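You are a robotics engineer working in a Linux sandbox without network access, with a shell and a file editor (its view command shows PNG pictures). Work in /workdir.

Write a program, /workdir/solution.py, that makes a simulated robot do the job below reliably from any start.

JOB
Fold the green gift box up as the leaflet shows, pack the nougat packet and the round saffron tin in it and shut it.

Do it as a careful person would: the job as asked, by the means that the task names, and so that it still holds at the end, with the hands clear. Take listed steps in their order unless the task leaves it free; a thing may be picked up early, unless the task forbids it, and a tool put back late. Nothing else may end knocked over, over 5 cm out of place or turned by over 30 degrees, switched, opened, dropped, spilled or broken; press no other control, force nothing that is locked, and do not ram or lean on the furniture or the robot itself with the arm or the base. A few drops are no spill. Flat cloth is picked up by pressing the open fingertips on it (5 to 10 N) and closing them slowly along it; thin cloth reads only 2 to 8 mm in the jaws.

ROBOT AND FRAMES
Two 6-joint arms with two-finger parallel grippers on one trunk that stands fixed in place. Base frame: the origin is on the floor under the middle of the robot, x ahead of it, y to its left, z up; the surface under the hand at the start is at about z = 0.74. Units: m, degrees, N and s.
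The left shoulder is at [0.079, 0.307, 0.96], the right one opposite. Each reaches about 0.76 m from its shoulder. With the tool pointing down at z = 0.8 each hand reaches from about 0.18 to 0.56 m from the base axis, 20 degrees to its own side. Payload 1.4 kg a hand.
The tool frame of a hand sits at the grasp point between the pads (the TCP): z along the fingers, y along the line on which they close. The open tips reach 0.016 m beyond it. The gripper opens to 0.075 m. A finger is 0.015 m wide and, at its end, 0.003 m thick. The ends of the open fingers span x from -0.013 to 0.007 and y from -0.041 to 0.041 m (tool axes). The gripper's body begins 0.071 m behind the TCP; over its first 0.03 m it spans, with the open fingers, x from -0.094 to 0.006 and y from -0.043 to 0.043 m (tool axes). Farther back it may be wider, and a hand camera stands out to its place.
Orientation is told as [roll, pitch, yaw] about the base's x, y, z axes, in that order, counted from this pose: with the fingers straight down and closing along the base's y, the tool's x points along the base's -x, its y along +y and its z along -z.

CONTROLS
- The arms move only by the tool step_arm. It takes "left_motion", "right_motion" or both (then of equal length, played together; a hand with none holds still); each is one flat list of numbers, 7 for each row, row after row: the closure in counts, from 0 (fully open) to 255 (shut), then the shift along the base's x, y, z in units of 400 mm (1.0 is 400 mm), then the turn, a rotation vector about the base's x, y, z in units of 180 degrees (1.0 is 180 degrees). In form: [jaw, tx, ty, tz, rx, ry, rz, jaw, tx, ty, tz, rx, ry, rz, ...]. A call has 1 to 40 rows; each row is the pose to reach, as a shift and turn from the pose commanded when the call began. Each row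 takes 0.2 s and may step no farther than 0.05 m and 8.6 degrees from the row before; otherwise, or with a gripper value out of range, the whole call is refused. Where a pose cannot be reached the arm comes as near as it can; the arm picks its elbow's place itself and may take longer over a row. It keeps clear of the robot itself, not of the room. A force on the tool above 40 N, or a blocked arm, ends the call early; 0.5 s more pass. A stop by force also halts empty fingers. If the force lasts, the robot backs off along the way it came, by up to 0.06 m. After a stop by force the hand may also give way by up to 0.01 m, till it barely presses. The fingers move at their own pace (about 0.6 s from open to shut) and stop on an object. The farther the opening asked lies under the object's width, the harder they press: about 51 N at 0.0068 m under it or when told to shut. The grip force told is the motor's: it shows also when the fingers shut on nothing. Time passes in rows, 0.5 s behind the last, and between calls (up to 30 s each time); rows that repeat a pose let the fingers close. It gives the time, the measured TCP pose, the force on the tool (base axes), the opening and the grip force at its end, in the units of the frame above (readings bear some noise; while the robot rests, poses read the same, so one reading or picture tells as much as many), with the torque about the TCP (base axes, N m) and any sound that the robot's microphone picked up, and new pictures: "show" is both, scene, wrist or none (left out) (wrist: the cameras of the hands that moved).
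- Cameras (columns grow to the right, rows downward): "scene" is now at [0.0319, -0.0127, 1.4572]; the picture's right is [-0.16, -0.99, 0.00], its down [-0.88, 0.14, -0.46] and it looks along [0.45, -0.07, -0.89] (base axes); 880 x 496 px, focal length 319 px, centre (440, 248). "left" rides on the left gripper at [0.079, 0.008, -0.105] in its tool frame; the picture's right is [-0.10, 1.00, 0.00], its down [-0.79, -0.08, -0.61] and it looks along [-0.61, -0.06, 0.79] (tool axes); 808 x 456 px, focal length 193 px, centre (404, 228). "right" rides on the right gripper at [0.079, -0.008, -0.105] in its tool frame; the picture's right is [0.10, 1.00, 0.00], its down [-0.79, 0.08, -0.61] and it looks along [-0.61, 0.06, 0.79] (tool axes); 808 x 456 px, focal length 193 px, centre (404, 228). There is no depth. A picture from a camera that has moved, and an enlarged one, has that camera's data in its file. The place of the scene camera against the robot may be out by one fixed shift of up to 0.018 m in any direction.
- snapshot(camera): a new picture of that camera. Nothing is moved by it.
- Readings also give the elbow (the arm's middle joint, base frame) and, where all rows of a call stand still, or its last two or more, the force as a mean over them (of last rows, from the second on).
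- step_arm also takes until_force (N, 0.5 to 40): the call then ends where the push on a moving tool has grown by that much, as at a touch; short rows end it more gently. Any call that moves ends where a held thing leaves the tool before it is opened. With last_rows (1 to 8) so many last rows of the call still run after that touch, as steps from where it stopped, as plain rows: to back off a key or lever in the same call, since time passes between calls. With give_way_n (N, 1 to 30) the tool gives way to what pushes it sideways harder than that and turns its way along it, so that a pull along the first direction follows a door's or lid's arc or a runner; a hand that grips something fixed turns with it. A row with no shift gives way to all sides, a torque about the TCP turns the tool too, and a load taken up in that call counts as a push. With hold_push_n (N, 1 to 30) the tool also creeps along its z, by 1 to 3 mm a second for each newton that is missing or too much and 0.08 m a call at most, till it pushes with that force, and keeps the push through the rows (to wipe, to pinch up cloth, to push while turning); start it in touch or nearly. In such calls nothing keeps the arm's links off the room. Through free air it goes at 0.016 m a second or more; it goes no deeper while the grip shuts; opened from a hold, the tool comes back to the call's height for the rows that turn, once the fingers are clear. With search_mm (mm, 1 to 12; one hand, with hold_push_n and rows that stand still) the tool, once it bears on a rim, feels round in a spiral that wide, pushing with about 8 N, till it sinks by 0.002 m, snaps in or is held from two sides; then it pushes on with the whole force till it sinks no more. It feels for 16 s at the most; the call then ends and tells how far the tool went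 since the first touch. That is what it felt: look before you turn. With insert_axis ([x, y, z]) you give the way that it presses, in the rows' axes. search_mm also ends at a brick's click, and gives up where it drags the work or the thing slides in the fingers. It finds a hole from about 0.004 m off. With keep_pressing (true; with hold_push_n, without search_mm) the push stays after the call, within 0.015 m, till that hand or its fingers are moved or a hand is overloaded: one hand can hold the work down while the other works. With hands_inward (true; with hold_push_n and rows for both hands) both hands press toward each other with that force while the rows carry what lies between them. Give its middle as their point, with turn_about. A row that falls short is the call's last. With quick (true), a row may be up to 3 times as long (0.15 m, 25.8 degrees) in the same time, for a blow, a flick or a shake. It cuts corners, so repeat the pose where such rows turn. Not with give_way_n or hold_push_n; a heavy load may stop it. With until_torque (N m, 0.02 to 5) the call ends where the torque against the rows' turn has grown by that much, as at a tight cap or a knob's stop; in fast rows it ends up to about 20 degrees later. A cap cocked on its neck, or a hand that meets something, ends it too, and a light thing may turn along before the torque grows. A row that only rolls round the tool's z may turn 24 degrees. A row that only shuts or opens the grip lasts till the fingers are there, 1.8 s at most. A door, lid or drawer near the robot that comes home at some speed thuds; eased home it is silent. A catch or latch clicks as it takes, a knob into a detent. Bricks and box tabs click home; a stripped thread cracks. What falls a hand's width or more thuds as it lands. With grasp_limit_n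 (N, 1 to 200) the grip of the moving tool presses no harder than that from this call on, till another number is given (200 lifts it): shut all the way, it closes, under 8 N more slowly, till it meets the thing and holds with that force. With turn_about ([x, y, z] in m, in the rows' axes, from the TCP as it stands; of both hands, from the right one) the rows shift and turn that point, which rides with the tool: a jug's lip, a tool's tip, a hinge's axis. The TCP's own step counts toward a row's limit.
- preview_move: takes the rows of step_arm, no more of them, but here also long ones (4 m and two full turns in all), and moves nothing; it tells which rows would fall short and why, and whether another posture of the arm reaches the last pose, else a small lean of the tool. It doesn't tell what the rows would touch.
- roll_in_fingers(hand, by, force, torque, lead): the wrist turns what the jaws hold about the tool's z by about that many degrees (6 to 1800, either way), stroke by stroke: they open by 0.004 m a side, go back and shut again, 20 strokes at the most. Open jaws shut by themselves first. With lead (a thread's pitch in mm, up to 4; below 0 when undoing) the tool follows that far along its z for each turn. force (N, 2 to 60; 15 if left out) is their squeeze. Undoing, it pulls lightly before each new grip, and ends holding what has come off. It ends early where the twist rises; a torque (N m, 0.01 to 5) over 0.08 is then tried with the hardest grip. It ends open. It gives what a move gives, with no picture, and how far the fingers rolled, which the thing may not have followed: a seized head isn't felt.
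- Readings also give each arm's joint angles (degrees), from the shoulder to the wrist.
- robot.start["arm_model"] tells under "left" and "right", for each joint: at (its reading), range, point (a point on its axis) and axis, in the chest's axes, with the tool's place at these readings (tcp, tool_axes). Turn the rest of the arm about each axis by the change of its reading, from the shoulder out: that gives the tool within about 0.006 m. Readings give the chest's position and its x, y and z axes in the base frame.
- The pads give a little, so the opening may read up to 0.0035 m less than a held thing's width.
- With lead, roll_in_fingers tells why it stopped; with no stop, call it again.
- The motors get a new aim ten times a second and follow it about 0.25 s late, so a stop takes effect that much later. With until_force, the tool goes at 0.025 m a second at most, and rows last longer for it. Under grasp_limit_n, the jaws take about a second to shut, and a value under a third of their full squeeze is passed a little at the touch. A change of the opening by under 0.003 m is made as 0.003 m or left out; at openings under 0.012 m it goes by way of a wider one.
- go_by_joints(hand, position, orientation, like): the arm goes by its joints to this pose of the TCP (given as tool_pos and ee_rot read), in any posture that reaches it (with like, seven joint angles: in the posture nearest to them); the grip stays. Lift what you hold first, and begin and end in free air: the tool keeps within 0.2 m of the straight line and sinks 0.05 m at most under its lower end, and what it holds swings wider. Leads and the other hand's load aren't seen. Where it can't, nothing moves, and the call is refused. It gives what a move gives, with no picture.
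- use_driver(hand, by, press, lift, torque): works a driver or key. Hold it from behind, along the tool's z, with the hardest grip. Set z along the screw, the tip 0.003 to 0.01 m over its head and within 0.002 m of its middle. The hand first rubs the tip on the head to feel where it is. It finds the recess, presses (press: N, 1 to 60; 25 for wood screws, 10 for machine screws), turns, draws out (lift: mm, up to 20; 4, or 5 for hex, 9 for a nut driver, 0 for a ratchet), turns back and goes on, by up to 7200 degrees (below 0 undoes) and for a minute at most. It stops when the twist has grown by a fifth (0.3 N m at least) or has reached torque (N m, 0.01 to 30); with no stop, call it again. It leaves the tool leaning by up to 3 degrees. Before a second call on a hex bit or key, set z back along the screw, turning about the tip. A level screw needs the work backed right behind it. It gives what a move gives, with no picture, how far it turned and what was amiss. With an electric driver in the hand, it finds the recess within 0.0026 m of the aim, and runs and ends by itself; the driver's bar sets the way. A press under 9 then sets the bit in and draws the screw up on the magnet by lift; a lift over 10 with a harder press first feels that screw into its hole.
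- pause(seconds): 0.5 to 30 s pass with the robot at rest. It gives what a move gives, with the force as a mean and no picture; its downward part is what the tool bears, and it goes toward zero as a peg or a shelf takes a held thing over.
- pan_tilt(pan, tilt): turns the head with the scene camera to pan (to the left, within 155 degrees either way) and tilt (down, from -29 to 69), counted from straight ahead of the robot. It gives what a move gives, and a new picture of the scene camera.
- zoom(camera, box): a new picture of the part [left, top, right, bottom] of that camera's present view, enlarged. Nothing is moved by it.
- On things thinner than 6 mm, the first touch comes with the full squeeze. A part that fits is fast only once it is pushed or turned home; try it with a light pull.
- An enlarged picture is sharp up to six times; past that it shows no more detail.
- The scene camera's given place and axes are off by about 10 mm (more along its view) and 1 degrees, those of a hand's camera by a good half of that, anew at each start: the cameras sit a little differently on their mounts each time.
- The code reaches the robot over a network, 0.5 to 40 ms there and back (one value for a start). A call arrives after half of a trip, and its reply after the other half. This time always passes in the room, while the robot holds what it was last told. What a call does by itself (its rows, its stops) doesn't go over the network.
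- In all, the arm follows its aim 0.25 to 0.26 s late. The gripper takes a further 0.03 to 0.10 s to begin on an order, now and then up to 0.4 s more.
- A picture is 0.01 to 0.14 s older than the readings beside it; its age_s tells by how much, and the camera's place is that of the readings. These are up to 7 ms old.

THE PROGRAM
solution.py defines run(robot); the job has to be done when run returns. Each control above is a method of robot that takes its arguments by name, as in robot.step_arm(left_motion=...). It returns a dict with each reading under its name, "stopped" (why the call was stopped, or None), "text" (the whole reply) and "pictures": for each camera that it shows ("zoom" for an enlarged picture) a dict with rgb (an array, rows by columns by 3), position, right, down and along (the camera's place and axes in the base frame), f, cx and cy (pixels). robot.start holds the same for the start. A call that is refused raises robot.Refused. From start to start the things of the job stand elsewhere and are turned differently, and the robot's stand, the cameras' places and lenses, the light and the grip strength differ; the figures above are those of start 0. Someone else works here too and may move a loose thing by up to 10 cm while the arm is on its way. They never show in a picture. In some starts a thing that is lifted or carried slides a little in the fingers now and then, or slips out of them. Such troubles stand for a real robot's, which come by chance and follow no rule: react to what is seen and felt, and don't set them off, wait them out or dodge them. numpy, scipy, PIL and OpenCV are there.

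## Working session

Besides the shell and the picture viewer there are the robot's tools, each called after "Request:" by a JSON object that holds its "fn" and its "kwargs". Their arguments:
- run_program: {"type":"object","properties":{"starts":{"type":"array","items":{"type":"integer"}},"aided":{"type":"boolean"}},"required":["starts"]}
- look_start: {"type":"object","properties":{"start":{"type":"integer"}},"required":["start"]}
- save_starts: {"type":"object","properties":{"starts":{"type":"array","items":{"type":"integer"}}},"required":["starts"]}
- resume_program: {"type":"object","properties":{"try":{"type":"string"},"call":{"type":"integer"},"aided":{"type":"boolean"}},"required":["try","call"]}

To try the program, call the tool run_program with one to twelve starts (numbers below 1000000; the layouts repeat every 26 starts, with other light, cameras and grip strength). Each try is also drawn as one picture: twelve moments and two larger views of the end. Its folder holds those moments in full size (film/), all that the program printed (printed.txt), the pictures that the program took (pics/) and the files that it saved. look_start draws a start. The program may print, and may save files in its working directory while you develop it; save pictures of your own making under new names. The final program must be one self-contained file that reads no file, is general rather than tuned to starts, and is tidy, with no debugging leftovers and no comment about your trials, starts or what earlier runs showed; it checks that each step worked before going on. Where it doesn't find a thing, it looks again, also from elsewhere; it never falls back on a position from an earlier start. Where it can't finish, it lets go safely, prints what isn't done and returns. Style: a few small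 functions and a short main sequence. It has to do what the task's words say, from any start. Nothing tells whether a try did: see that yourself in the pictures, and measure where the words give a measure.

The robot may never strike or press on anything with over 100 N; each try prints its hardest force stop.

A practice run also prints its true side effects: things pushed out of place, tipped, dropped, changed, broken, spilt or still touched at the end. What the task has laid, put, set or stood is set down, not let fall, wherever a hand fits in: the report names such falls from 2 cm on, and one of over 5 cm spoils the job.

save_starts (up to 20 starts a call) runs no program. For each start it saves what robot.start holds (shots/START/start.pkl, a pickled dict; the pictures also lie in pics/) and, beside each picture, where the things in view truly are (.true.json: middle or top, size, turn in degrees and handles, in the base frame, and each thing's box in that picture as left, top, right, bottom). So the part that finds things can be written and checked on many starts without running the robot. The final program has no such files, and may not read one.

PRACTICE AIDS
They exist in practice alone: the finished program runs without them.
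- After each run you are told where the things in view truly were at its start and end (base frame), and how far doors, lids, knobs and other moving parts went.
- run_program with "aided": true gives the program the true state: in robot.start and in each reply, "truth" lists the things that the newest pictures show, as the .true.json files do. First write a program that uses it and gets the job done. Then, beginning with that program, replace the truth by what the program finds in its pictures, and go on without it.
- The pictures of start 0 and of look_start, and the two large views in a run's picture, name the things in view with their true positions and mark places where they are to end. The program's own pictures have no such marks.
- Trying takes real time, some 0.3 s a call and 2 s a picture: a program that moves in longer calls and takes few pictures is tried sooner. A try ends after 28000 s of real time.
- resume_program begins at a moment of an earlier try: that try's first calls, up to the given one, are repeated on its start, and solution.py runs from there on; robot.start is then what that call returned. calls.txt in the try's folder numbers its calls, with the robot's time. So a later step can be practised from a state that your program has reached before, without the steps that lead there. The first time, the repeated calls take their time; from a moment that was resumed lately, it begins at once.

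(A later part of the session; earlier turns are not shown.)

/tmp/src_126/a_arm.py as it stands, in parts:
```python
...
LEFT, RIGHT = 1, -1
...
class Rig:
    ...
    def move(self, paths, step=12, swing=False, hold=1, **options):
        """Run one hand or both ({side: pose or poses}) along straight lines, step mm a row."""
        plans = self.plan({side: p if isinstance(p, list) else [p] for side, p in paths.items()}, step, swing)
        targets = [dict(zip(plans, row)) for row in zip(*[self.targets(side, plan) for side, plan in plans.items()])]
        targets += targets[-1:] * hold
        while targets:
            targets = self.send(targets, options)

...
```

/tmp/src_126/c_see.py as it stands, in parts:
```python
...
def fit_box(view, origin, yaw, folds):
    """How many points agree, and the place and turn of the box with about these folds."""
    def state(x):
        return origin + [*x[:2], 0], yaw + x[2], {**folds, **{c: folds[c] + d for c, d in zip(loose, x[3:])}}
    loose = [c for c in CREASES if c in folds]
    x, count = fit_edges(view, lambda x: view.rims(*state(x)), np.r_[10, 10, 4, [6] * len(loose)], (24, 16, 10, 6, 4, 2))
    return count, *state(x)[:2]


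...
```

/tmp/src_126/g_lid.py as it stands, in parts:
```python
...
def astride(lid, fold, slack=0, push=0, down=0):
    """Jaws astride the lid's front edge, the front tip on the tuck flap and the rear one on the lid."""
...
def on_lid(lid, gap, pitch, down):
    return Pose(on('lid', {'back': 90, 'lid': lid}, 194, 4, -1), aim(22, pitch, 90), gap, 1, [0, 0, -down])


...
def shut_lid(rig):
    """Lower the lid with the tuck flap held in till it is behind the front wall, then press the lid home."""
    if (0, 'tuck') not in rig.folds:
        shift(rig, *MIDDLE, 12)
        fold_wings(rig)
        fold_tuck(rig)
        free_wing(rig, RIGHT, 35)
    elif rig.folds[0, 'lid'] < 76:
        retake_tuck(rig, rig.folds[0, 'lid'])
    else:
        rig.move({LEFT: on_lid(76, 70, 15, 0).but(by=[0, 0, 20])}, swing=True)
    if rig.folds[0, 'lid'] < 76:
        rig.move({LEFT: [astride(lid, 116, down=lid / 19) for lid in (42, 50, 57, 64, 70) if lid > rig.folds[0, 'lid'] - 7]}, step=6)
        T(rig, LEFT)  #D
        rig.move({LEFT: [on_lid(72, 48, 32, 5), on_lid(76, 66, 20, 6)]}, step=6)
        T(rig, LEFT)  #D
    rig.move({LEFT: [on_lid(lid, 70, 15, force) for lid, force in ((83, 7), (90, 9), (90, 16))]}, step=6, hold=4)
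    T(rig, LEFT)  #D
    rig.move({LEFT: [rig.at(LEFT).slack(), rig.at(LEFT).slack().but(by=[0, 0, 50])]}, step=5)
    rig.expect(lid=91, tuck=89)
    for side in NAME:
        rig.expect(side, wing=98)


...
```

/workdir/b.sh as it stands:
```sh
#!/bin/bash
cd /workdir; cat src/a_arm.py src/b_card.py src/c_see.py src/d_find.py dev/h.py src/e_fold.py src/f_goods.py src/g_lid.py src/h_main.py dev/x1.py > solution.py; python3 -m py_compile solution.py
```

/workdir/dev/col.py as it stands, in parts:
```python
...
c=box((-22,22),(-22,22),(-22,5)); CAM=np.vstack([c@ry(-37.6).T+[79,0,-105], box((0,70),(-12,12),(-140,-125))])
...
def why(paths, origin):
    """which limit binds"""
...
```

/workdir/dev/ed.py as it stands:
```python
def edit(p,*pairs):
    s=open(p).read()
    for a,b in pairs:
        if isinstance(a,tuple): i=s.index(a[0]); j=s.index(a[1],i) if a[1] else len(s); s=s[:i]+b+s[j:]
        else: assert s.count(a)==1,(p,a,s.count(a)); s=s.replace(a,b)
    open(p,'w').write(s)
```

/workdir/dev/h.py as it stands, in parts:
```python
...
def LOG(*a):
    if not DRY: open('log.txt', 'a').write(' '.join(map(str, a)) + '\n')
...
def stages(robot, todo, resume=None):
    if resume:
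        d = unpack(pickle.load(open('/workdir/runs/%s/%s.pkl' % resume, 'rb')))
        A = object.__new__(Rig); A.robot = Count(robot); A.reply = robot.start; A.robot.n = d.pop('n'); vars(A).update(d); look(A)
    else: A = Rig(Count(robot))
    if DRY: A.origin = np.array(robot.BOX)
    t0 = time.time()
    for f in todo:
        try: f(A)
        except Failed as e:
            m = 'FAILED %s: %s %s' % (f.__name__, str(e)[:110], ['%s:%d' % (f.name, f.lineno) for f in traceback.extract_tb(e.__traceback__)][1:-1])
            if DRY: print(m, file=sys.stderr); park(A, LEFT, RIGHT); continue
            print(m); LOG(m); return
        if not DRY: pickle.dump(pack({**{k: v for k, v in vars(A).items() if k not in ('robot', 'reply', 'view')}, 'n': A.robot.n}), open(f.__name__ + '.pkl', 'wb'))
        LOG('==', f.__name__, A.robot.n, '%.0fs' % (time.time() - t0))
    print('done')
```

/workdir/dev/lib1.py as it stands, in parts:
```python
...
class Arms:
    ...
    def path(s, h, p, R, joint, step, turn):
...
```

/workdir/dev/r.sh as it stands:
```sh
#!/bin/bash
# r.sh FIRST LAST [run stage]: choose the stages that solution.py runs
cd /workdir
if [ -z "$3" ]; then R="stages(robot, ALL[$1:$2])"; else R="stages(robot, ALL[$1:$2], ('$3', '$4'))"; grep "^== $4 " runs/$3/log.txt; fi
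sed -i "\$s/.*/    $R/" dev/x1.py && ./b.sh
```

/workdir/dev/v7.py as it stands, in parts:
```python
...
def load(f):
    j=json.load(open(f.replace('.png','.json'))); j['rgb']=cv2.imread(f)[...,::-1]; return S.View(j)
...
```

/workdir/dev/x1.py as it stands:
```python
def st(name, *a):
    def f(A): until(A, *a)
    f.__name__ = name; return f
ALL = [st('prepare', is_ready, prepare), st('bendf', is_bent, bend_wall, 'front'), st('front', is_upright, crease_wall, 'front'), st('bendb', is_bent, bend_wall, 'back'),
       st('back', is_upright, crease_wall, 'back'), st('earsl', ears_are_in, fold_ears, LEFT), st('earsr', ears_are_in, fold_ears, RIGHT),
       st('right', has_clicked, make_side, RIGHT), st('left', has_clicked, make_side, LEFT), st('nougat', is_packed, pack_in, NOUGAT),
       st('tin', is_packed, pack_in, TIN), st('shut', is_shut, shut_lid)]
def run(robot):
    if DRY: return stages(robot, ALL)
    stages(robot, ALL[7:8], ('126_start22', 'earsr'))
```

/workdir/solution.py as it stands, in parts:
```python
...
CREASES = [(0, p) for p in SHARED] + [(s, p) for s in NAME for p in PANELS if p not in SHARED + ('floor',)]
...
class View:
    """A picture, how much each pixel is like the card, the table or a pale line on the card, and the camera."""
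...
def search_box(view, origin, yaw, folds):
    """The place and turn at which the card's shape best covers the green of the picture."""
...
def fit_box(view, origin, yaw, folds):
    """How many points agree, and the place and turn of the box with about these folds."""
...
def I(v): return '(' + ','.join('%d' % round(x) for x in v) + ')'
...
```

```bash
cd /workdir && cat > dev/v12.py <<'E'
import sys; sys.path.insert(0,'/workdir')
import pickle, time, glob, cv2, numpy as np, solution as S
from solution import *
S.DRY=True
ALLC=list(S.CREASES)
for run in sorted(glob.glob('/workdir/runs/12[46]_start*')):
    o=[]; bias=None
    for f in sorted(glob.glob(run+'/look*.pkl')):
        d=pickle.load(open(f,'rb')); org,yaw,folds=d['before']
        t=[t for t in d['truth'] or [] if t['name']=='green gift box']
        if not t: continue
        true=np.array(t[0]['centre'])*1000; ty=t[0]['yaw']+90
        if d['where']=='calibrate': bias=true-d['after'][0],ty-d['after'][1]
        if folds.get((1,'outer'))!=90 or d['where'] not in('withdraw','fold_wings'): continue
        v=View({**d['pic'],'rgb':cv2.imdecode(d['pic']['rgb'],-1)},d['cam']); res=[]
        starts=(org,yaw),search_box(v,org,yaw,folds)
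        for C in (ALLC,[c for c in ALLC if c[1] in('lid','tuck','wing')]):
            S.CREASES[:]=C
            n,p,y=max((fit_box(v,*s,folds) for s in starts),key=lambda f:f[0])
            res.append('%s%.0f n%d'%(I((true-p-bias[0])[:2]),ty-y-bias[1],n))
        if (0,'tuck') in folds or (0,'lid') in folds and folds[0,'lid']>0: o.append(d['where'][0]+' '+' '.join(res))
    print(run[-11:],' | '.join(o))
E
python3 dev/v12.py
```

```text
/124_start1 f (-1,0)1 n233 (0,0)0 n172 | f (-1,0)1 n254 (0,0)1 n215 | f (-2,0)1 n151 (-1,0)1 n136 | w (-1,1)1 n167 (-1,0)1 n133
124_start12 f (-2,1)0 n268 (-2,1)0 n178 | f (-2,1)0 n267 (-2,1)1 n211 | f (-2,0)1 n135 (-1,0)1 n121 | w (-1,2)-0 n213 (-1,1)0 n126 | w (-2,1)-0 n162 (-2,0)0 n131
124_start22 
124_start25 f (0,3)-0 n234 (0,3)-0 n186 | f (0,3)0 n267 (0,3)0 n206 | f (0,4)1 n170 (1,2)1 n122 | w (0,3)0 n208 (0,2)1 n146
/124_start3 f (-1,-2)-0 n245 (-1,-2)0 n187 | f (-1,-2)0 n253 (-1,-2)0 n203 | f (0,-1)-0 n219 (0,-1)-0 n131 | w (0,-2)0 n163 (0,-2)0 n133
/124_start9 f (0,1)-1 n236 (1,1)-1 n191 | f (0,1)-1 n268 (0,1)-1 n190 | f (0,2)-0 n258 (1,1)-0 n130 | w (0,1)-1 n188 (0,0)-1 n136
126_start11 f (0,-2)-1 n256 (0,-1)-0 n197 | f (0,-1)-0 n255 (0,-2)-0 n207 | f (0,0)-1 n253 (1,0)-1 n143 | w (-1,-1)-0 n166 (-1,-1)-0 n136
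126_start13 f (-4,1)-1 n237 (-4,1)-0 n193 | f (-4,0)0 n219 (-4,0)0 n195 | f (-4,2)-0 n139 (-3,1)-0 n108 | w (-4,3)-1 n158 (-4,1)-1 n131 | w (-4,3)-1 n163 (-3,1)-1 n138
126_start14 f (-2,-2)1 n227 (-2,-2)1 n189 | f (-2,-3)1 n234 (-2,-3)1 n211 | f (-2,-2)1 n273 (-1,-2)1 n145 | w (-1,-1)1 n185 (-1,-3)1 n141
/126_start2 f (2,2)-0 n259 (2,2)-0 n213 | f (2,1)0 n254 (3,1)1 n208 | f (2,2)-0 n138 (3,1)0 n160 | w (-23,5)-0 n184 (3,1)0 n132 | w (3,2)-1 n156 (3,1)-0 n131
126_start22 
126_start24 f (-3,3)-0 n179 (-3,1)0 n192 | f (-2,3)-0 n231 (-2,2)0 n189 | f (-2,3)1 n168 (-2,3)1 n98 | w (-3,4)0 n157 (-3,3)0 n132 | w (-3,3)0 n155 (-2,2)1 n147
/126_start6 f (-3,-3)-1 n222 (-3,-3)-1 n188 | f (-1,-2)-1 n211 (-2,-3)-1 n199 | f (-2,-2)-0 n151 (-1,-2)-0 n120 | w (-1,-2)-1 n159 (-1,-3)-0 n138
/126_start7 f (-2,0)0 n240 (-1,1)1 n197 | f (-1,0)1 n268 (-1,0)1 n199 | f (-1,0)0 n163 (0,0)1 n120 | w (0,1)-0 n233 (-1,1)0 n131 | w (-1,1)0 n164 (-1,0)0 n135
```

```bash
cd /workdir && python3 - <<'E'
import sys; sys.path.insert(0,'dev')
from ed import edit
edit('src/c_see.py',
("""    loose = [c for c in CREASES if c in folds]
""","""    locked = folds.get((LEFT, 'outer')) == 90
    loose = [c for c in CREASES if c in folds and (not locked or c[1] in ('lid', 'tuck', 'wing'))]
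"""))
edit('src/g_lid.py',
("""        rig.move({LEFT: [on_lid(72, 48, 32, 5), on_lid(76, 66, 20, 6)]}, step=6)
""","""        rig.move({LEFT: [on_lid(71, 37, 22, 3), on_lid(71, 41, 8, 3), on_lid(72, 66, 8, 3)]}, step=6)
"""),
("on_lid(lid, 70, 15, force)","on_lid(lid, 70, 12, force)"),("on_lid(76, 70, 15, 0)","on_lid(76, 70, 12, 0)"))
E
./b.sh; python3 - <<'E'
import sys; sys.path.insert(0,'/workdir/dev'); sys.path.insert(0,'/workdir')
from col import *
print(astride(70,116).gap)
for p in [astride(70,116),on_lid(71, 37, 22, 3), on_lid(71, 41, 8, 3), on_lid(72, 66, 8, 3),on_lid(90,70,12,0)]:
    print([why({1:p},o) for o in ((375,92),(389,80),(400,100))])
E
dev/r.sh 11 12 126_start24 tin
```

```text
37.74483118440687
['l J3:27 j3=148 tr68', 'l J3:31 j3=144 tr82', 'l J3:29 j3=146 tr93']
['l J3:38 j3=137 tr98', 'l J3:42 j3=133 tr111', 'l J3:41 j3=134 tr122']
['l J3:50 j3=125 tr117', 'l J3:54 j3=121 tr131', 'l J3:54 j3=121 tr141']
['l J3:47 j3=128 tr104', 'l J3:51 j3=124 tr117', 'l J3:51 j3=124 tr128']
['l J3:40 j3=135 tr88', 'l J3:44 j3=131 tr102', 'l J3:43 j3=132 tr113']
== tin 409 1056s
```

```bash
cd /workdir && python3 - <<'E'
import sys; sys.path.insert(0,'dev')
from ed import edit
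edit('dev/h.py',("""    if resume:
""","""    if resume:
        if '*' in resume[0]:
            import glob
            def off(r):
                n = pickle.load(open(r, 'rb'))['n']; l = [l.split() for l in open(os.path.dirname(r) + '/calls.txt')]
                return min([abs(float(w[1]) - robot.start['clock']) for w in l if w and w[0] == str(n)] or [1e9])
            resume = min(glob.glob('/workdir/runs/%s/%s.pkl' % resume), key=off).split('/')[-2], resume[1]; LOG('resumed', resume)
"""))
E
sed -i 's|grep "^== $4 " runs/$3/log.txt|grep -H "^== $4 " runs/$3/log.txt|' dev/r.sh; dev/r.sh 11 12 '126_start*' tin; tail -2 solution.py
```

```text
runs/126_start11/log.txt:== tin 393 1003s
runs/126_start13/log.txt:== tin 392 1010s
runs/126_start14/log.txt:== tin 402 1035s
runs/126_start2/log.txt:== tin 409 1043s
runs/126_start24/log.txt:== tin 409 1056s
runs/126_start6/log.txt:== tin 403 1040s
runs/126_start7/log.txt:== tin 395 1020s
    if DRY: return stages(robot, ALL)
    stages(robot, ALL[11:12], ('126_start*', 'tin'))
```

```bash
cd /workdir && dev/r.sh 0 99 && cat dev/dry.py | head -60 && CHK=0 python3 dev/dry.py 350,130 2>&1 | tail -20
```

```text
import sys; sys.path.insert(0,'/workdir')
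import pickle, solution as S, numpy as np, io,contextlib,os
class Fake:
    def __init__(s,b): s.start=pickle.load(open('/workdir/shots/0/start.pkl','rb')); s.BOX=b
    def __getattr__(s,n): return lambda **k: dict(s.start, pictures={'zoom':0}, text='clock heard: click, click', stopped=None, truth=[], left_grip_width=0.004, right_grip_width=0.004)
os.chdir('/tmp'); S.DRY=True
sys.path.insert(0,'/workdir/dev'); import col
pl=S.Rig.plan
def where():
    f=sys._getframe(3); return '%s:%d<%s:%d'%(f.f_code.co_name,f.f_lineno,f.f_back.f_code.co_name,f.f_back.f_lineno)
def plan(A,paths,step,swing):
    out=pl(A,paths,step,swing); n=len(next(iter(out.values()))); worst={}
    def note(k,v,lim):
        if v<lim and v<worst.get(k,(99,))[0]: worst[k]=(v,i)
    for i in list(range(0,n,1 if swing else 2))+[n-1]:
        qs={s:(out[s][i][0] if s in out else A.arms[s].wanted) for s in S.NAME}
        ps={s:(out[s][i][1] if s in out else A.arms[s].pose) for s in S.NAME}
        ff={s:(0 if ps[s] is None else A.arms[s].forward(qs[s])[2][:3].T@A.frame(s)@ps[s].force/S.STIFFNESS) for s in qs}
        sp={s:A.arms[s].spheres(q+ff[s]) for s,q in qs.items()}
        for s in out:
            a=A.arms[s]; note(S.NAME[s][0]+'lead',230-np.linalg.norm(a.forward(qs[s]+ff[s])[0]-a.forward(qs[s])[0]),0)
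        d=np.linalg.norm(sp[1][0][:,None]-sp[-1][0],axis=2)-sp[1][1][:,None]-sp[-1][1]; a,b=np.unravel_index(d.argmin(),d.shape)
        note('LR(%d,%d)'%(a,b) if 0 else 'LR',d.min(),12)
        for s in out:
            a=A.arms[s]; m=np.degrees(np.abs(a.limits-(qs[s]+ff[s])[:,None]).min(1)); note(S.NAME[s][0]+'J%d'%(m.argmin()+1),m.min(),5)
            c,r=sp[s]; note(S.NAME[s][0]+'trunk',(np.linalg.norm(np.maximum(c[:,[0,2]]-[160,875],0),axis=1)-r).min(),5)
            q,p=out[s][i]; sw=swing and p is paths[s][0]
            if os.environ.get('SW') and not sw: continue
            if CHK:
                for h in col.chk(A.pose_of(s,q,p),S.half(A.folds,s),S.half(A.folds,-s),lim=float(os.environ.get("SW",7)) if sw else 3).replace(' ear','_ear').split():
                    k,v=h.split(':')
                    if (sw and i>0) or '/f' not in k: note(S.NAME[s][0]+('*' if sw else ' ')+k,float(v),99)
    if worst: print('  ',where(),' '.join('%s=%.0f@%d/%d'%(k,*v,n) for k,v in worst.items()),file=sys.stderr)
    return out
S.look=S.glance=lambda *a,**k:None
S.fit_box=lambda v,o,y,g:(-abs(g[0,'back']-12),o,y)
S.measure=lambda A,s,**r:A.folds.get((s,list(r)[0].replace('_',' ')),0)
S.lies_flat=lambda *a:True; S.clear_of_board=lambda A:A.robot.r.BOX[1]; S.is_loaded=lambda A:True; S.has_clicked=lambda *a:sys._getframe(1).f_code.co_name=='until'
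def cal(A,n):
    for s in S.NAME:
        for w in S.VIEWS[:n]:
            p=S.Pose(w[:3],S.aim(*w[3:]))
            if A.room({s:[p]})>=8: A.move({s:p},swing=True)
        S.park(A,s)
LOC={}
def loc(A,name):
    for a,c in S.LOOKOUTS[::-1]: A.move({-1: A.in_room(-1, a, S.rz(-(a[1]+300)/6)@S.aim(0,25), 75)}, swing=True)
    if name in A.laid or os.environ.get('INBOX') and A.folds.get((1,'outer')): return A.origin+[8,-S.ACROSS[name],20],0
    return np.array([385,-315,765.]),(-75 if name==S.NOUGAT else 0)
S.locate=loc; S.hand_view=lambda *a:[0]; S.find=lambda v,n,top,*a:(2,top,-75 if n==S.NOUGAT and top[1]<0 else 0); S.SAW=lambda *a:0
S.Rig.tip=lambda A,s:A.at(s).p
S.calibrate=cal; S.find_blank=lambda A:S.park(A,1,-1)
CHK=os.environ.get('CHK','1')=='1'; S.Rig.plan=plan
for b in ([[345,50,740.]] if len(sys.argv)<2 else [[*([385]*(',' not in a)),*map(float,a.split(',')),740.] for a in sys.argv[1:]]):
    print(b,file=sys.stderr)
    try:
        with contextlib.redirect_stdout(io.StringIO()): S.run(Fake(b))
        print('ok',file=sys.stderr)
    except S.Failed as e:
        import traceback; print('FAIL',e,[(f.name,f.lineno) for f in traceback.extract_tb(e.__traceback__)][3:-3],file=sys.stderr)
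                                                    ~~~~~^^^^^^^^^
  File "/workdir/solution.py", line 1470, in run
    if DRY: return stages(robot, ALL)
                   ~~~~~~^^^^^^^^^^^^
  File "/workdir/solution.py", line 699, in stages
    try: f(A)
         ~^^^
  File "/workdir/solution.py", line 1463, in f
    def f(A): until(A, *a)
              ~~~~~^^^^^^^
  File "/workdir/solution.py", line 1425, in until
    step(rig, *args)
    ~~~~^^^^^^^^^^^^
  File "/workdir/solution.py", line 1129, in make_side
    outer, curl = side_angles(rig, side)
                  ~~~~~~~~~~~^^^^^^^^^^^
  File "/workdir/solution.py", line 1064, in side_angles
    return ROLL[-1][:2] if outer > 75 else (outer, (rig.folds[side, 'top'] + rig.folds[side, 'inner']) / 2)
                                                    ~~~~~~~~~^^^^^^^^^^^^^
KeyError: (-1, 'top')
```

```bash
cd /workdir && sed -i 's/S.lies_flat=lambda \*a:True/S.side_angles=lambda *a:(0,0)/; s/0\.004/0.008/g' dev/dry.py && python3 dev/dry.py 350,130 2>&1 | tail -22 | cut -c1-200
```

```text
[350.0, 130.0, 740.0]
   bend_wall:874<until:1425 l inner/cam=2@11/12
   press:734<hold_down:740 l front/body=-1@23/33
   crease_back:946<crease_wall:906 r table/cam=-4@26/38
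   crease_back:950<crease_wall:906 r*table/cam=1@4/26
   withdraw:774<until:1429 lJ4=2@3/4
   park:498<withdraw:775 lJ4=3@0/14
   square:1045<make_side:1133 r lid/body=-1@7/8 r wing/body=-1@7/8
   flatten_wing:1312<fold_wings:1335 r wing/body=2@0/1
   flatten_wing:1312<fold_wings:1339 l wing/body=0@0/1
   withdraw:774<until:1429 rJ6=4@3/4
ok
```

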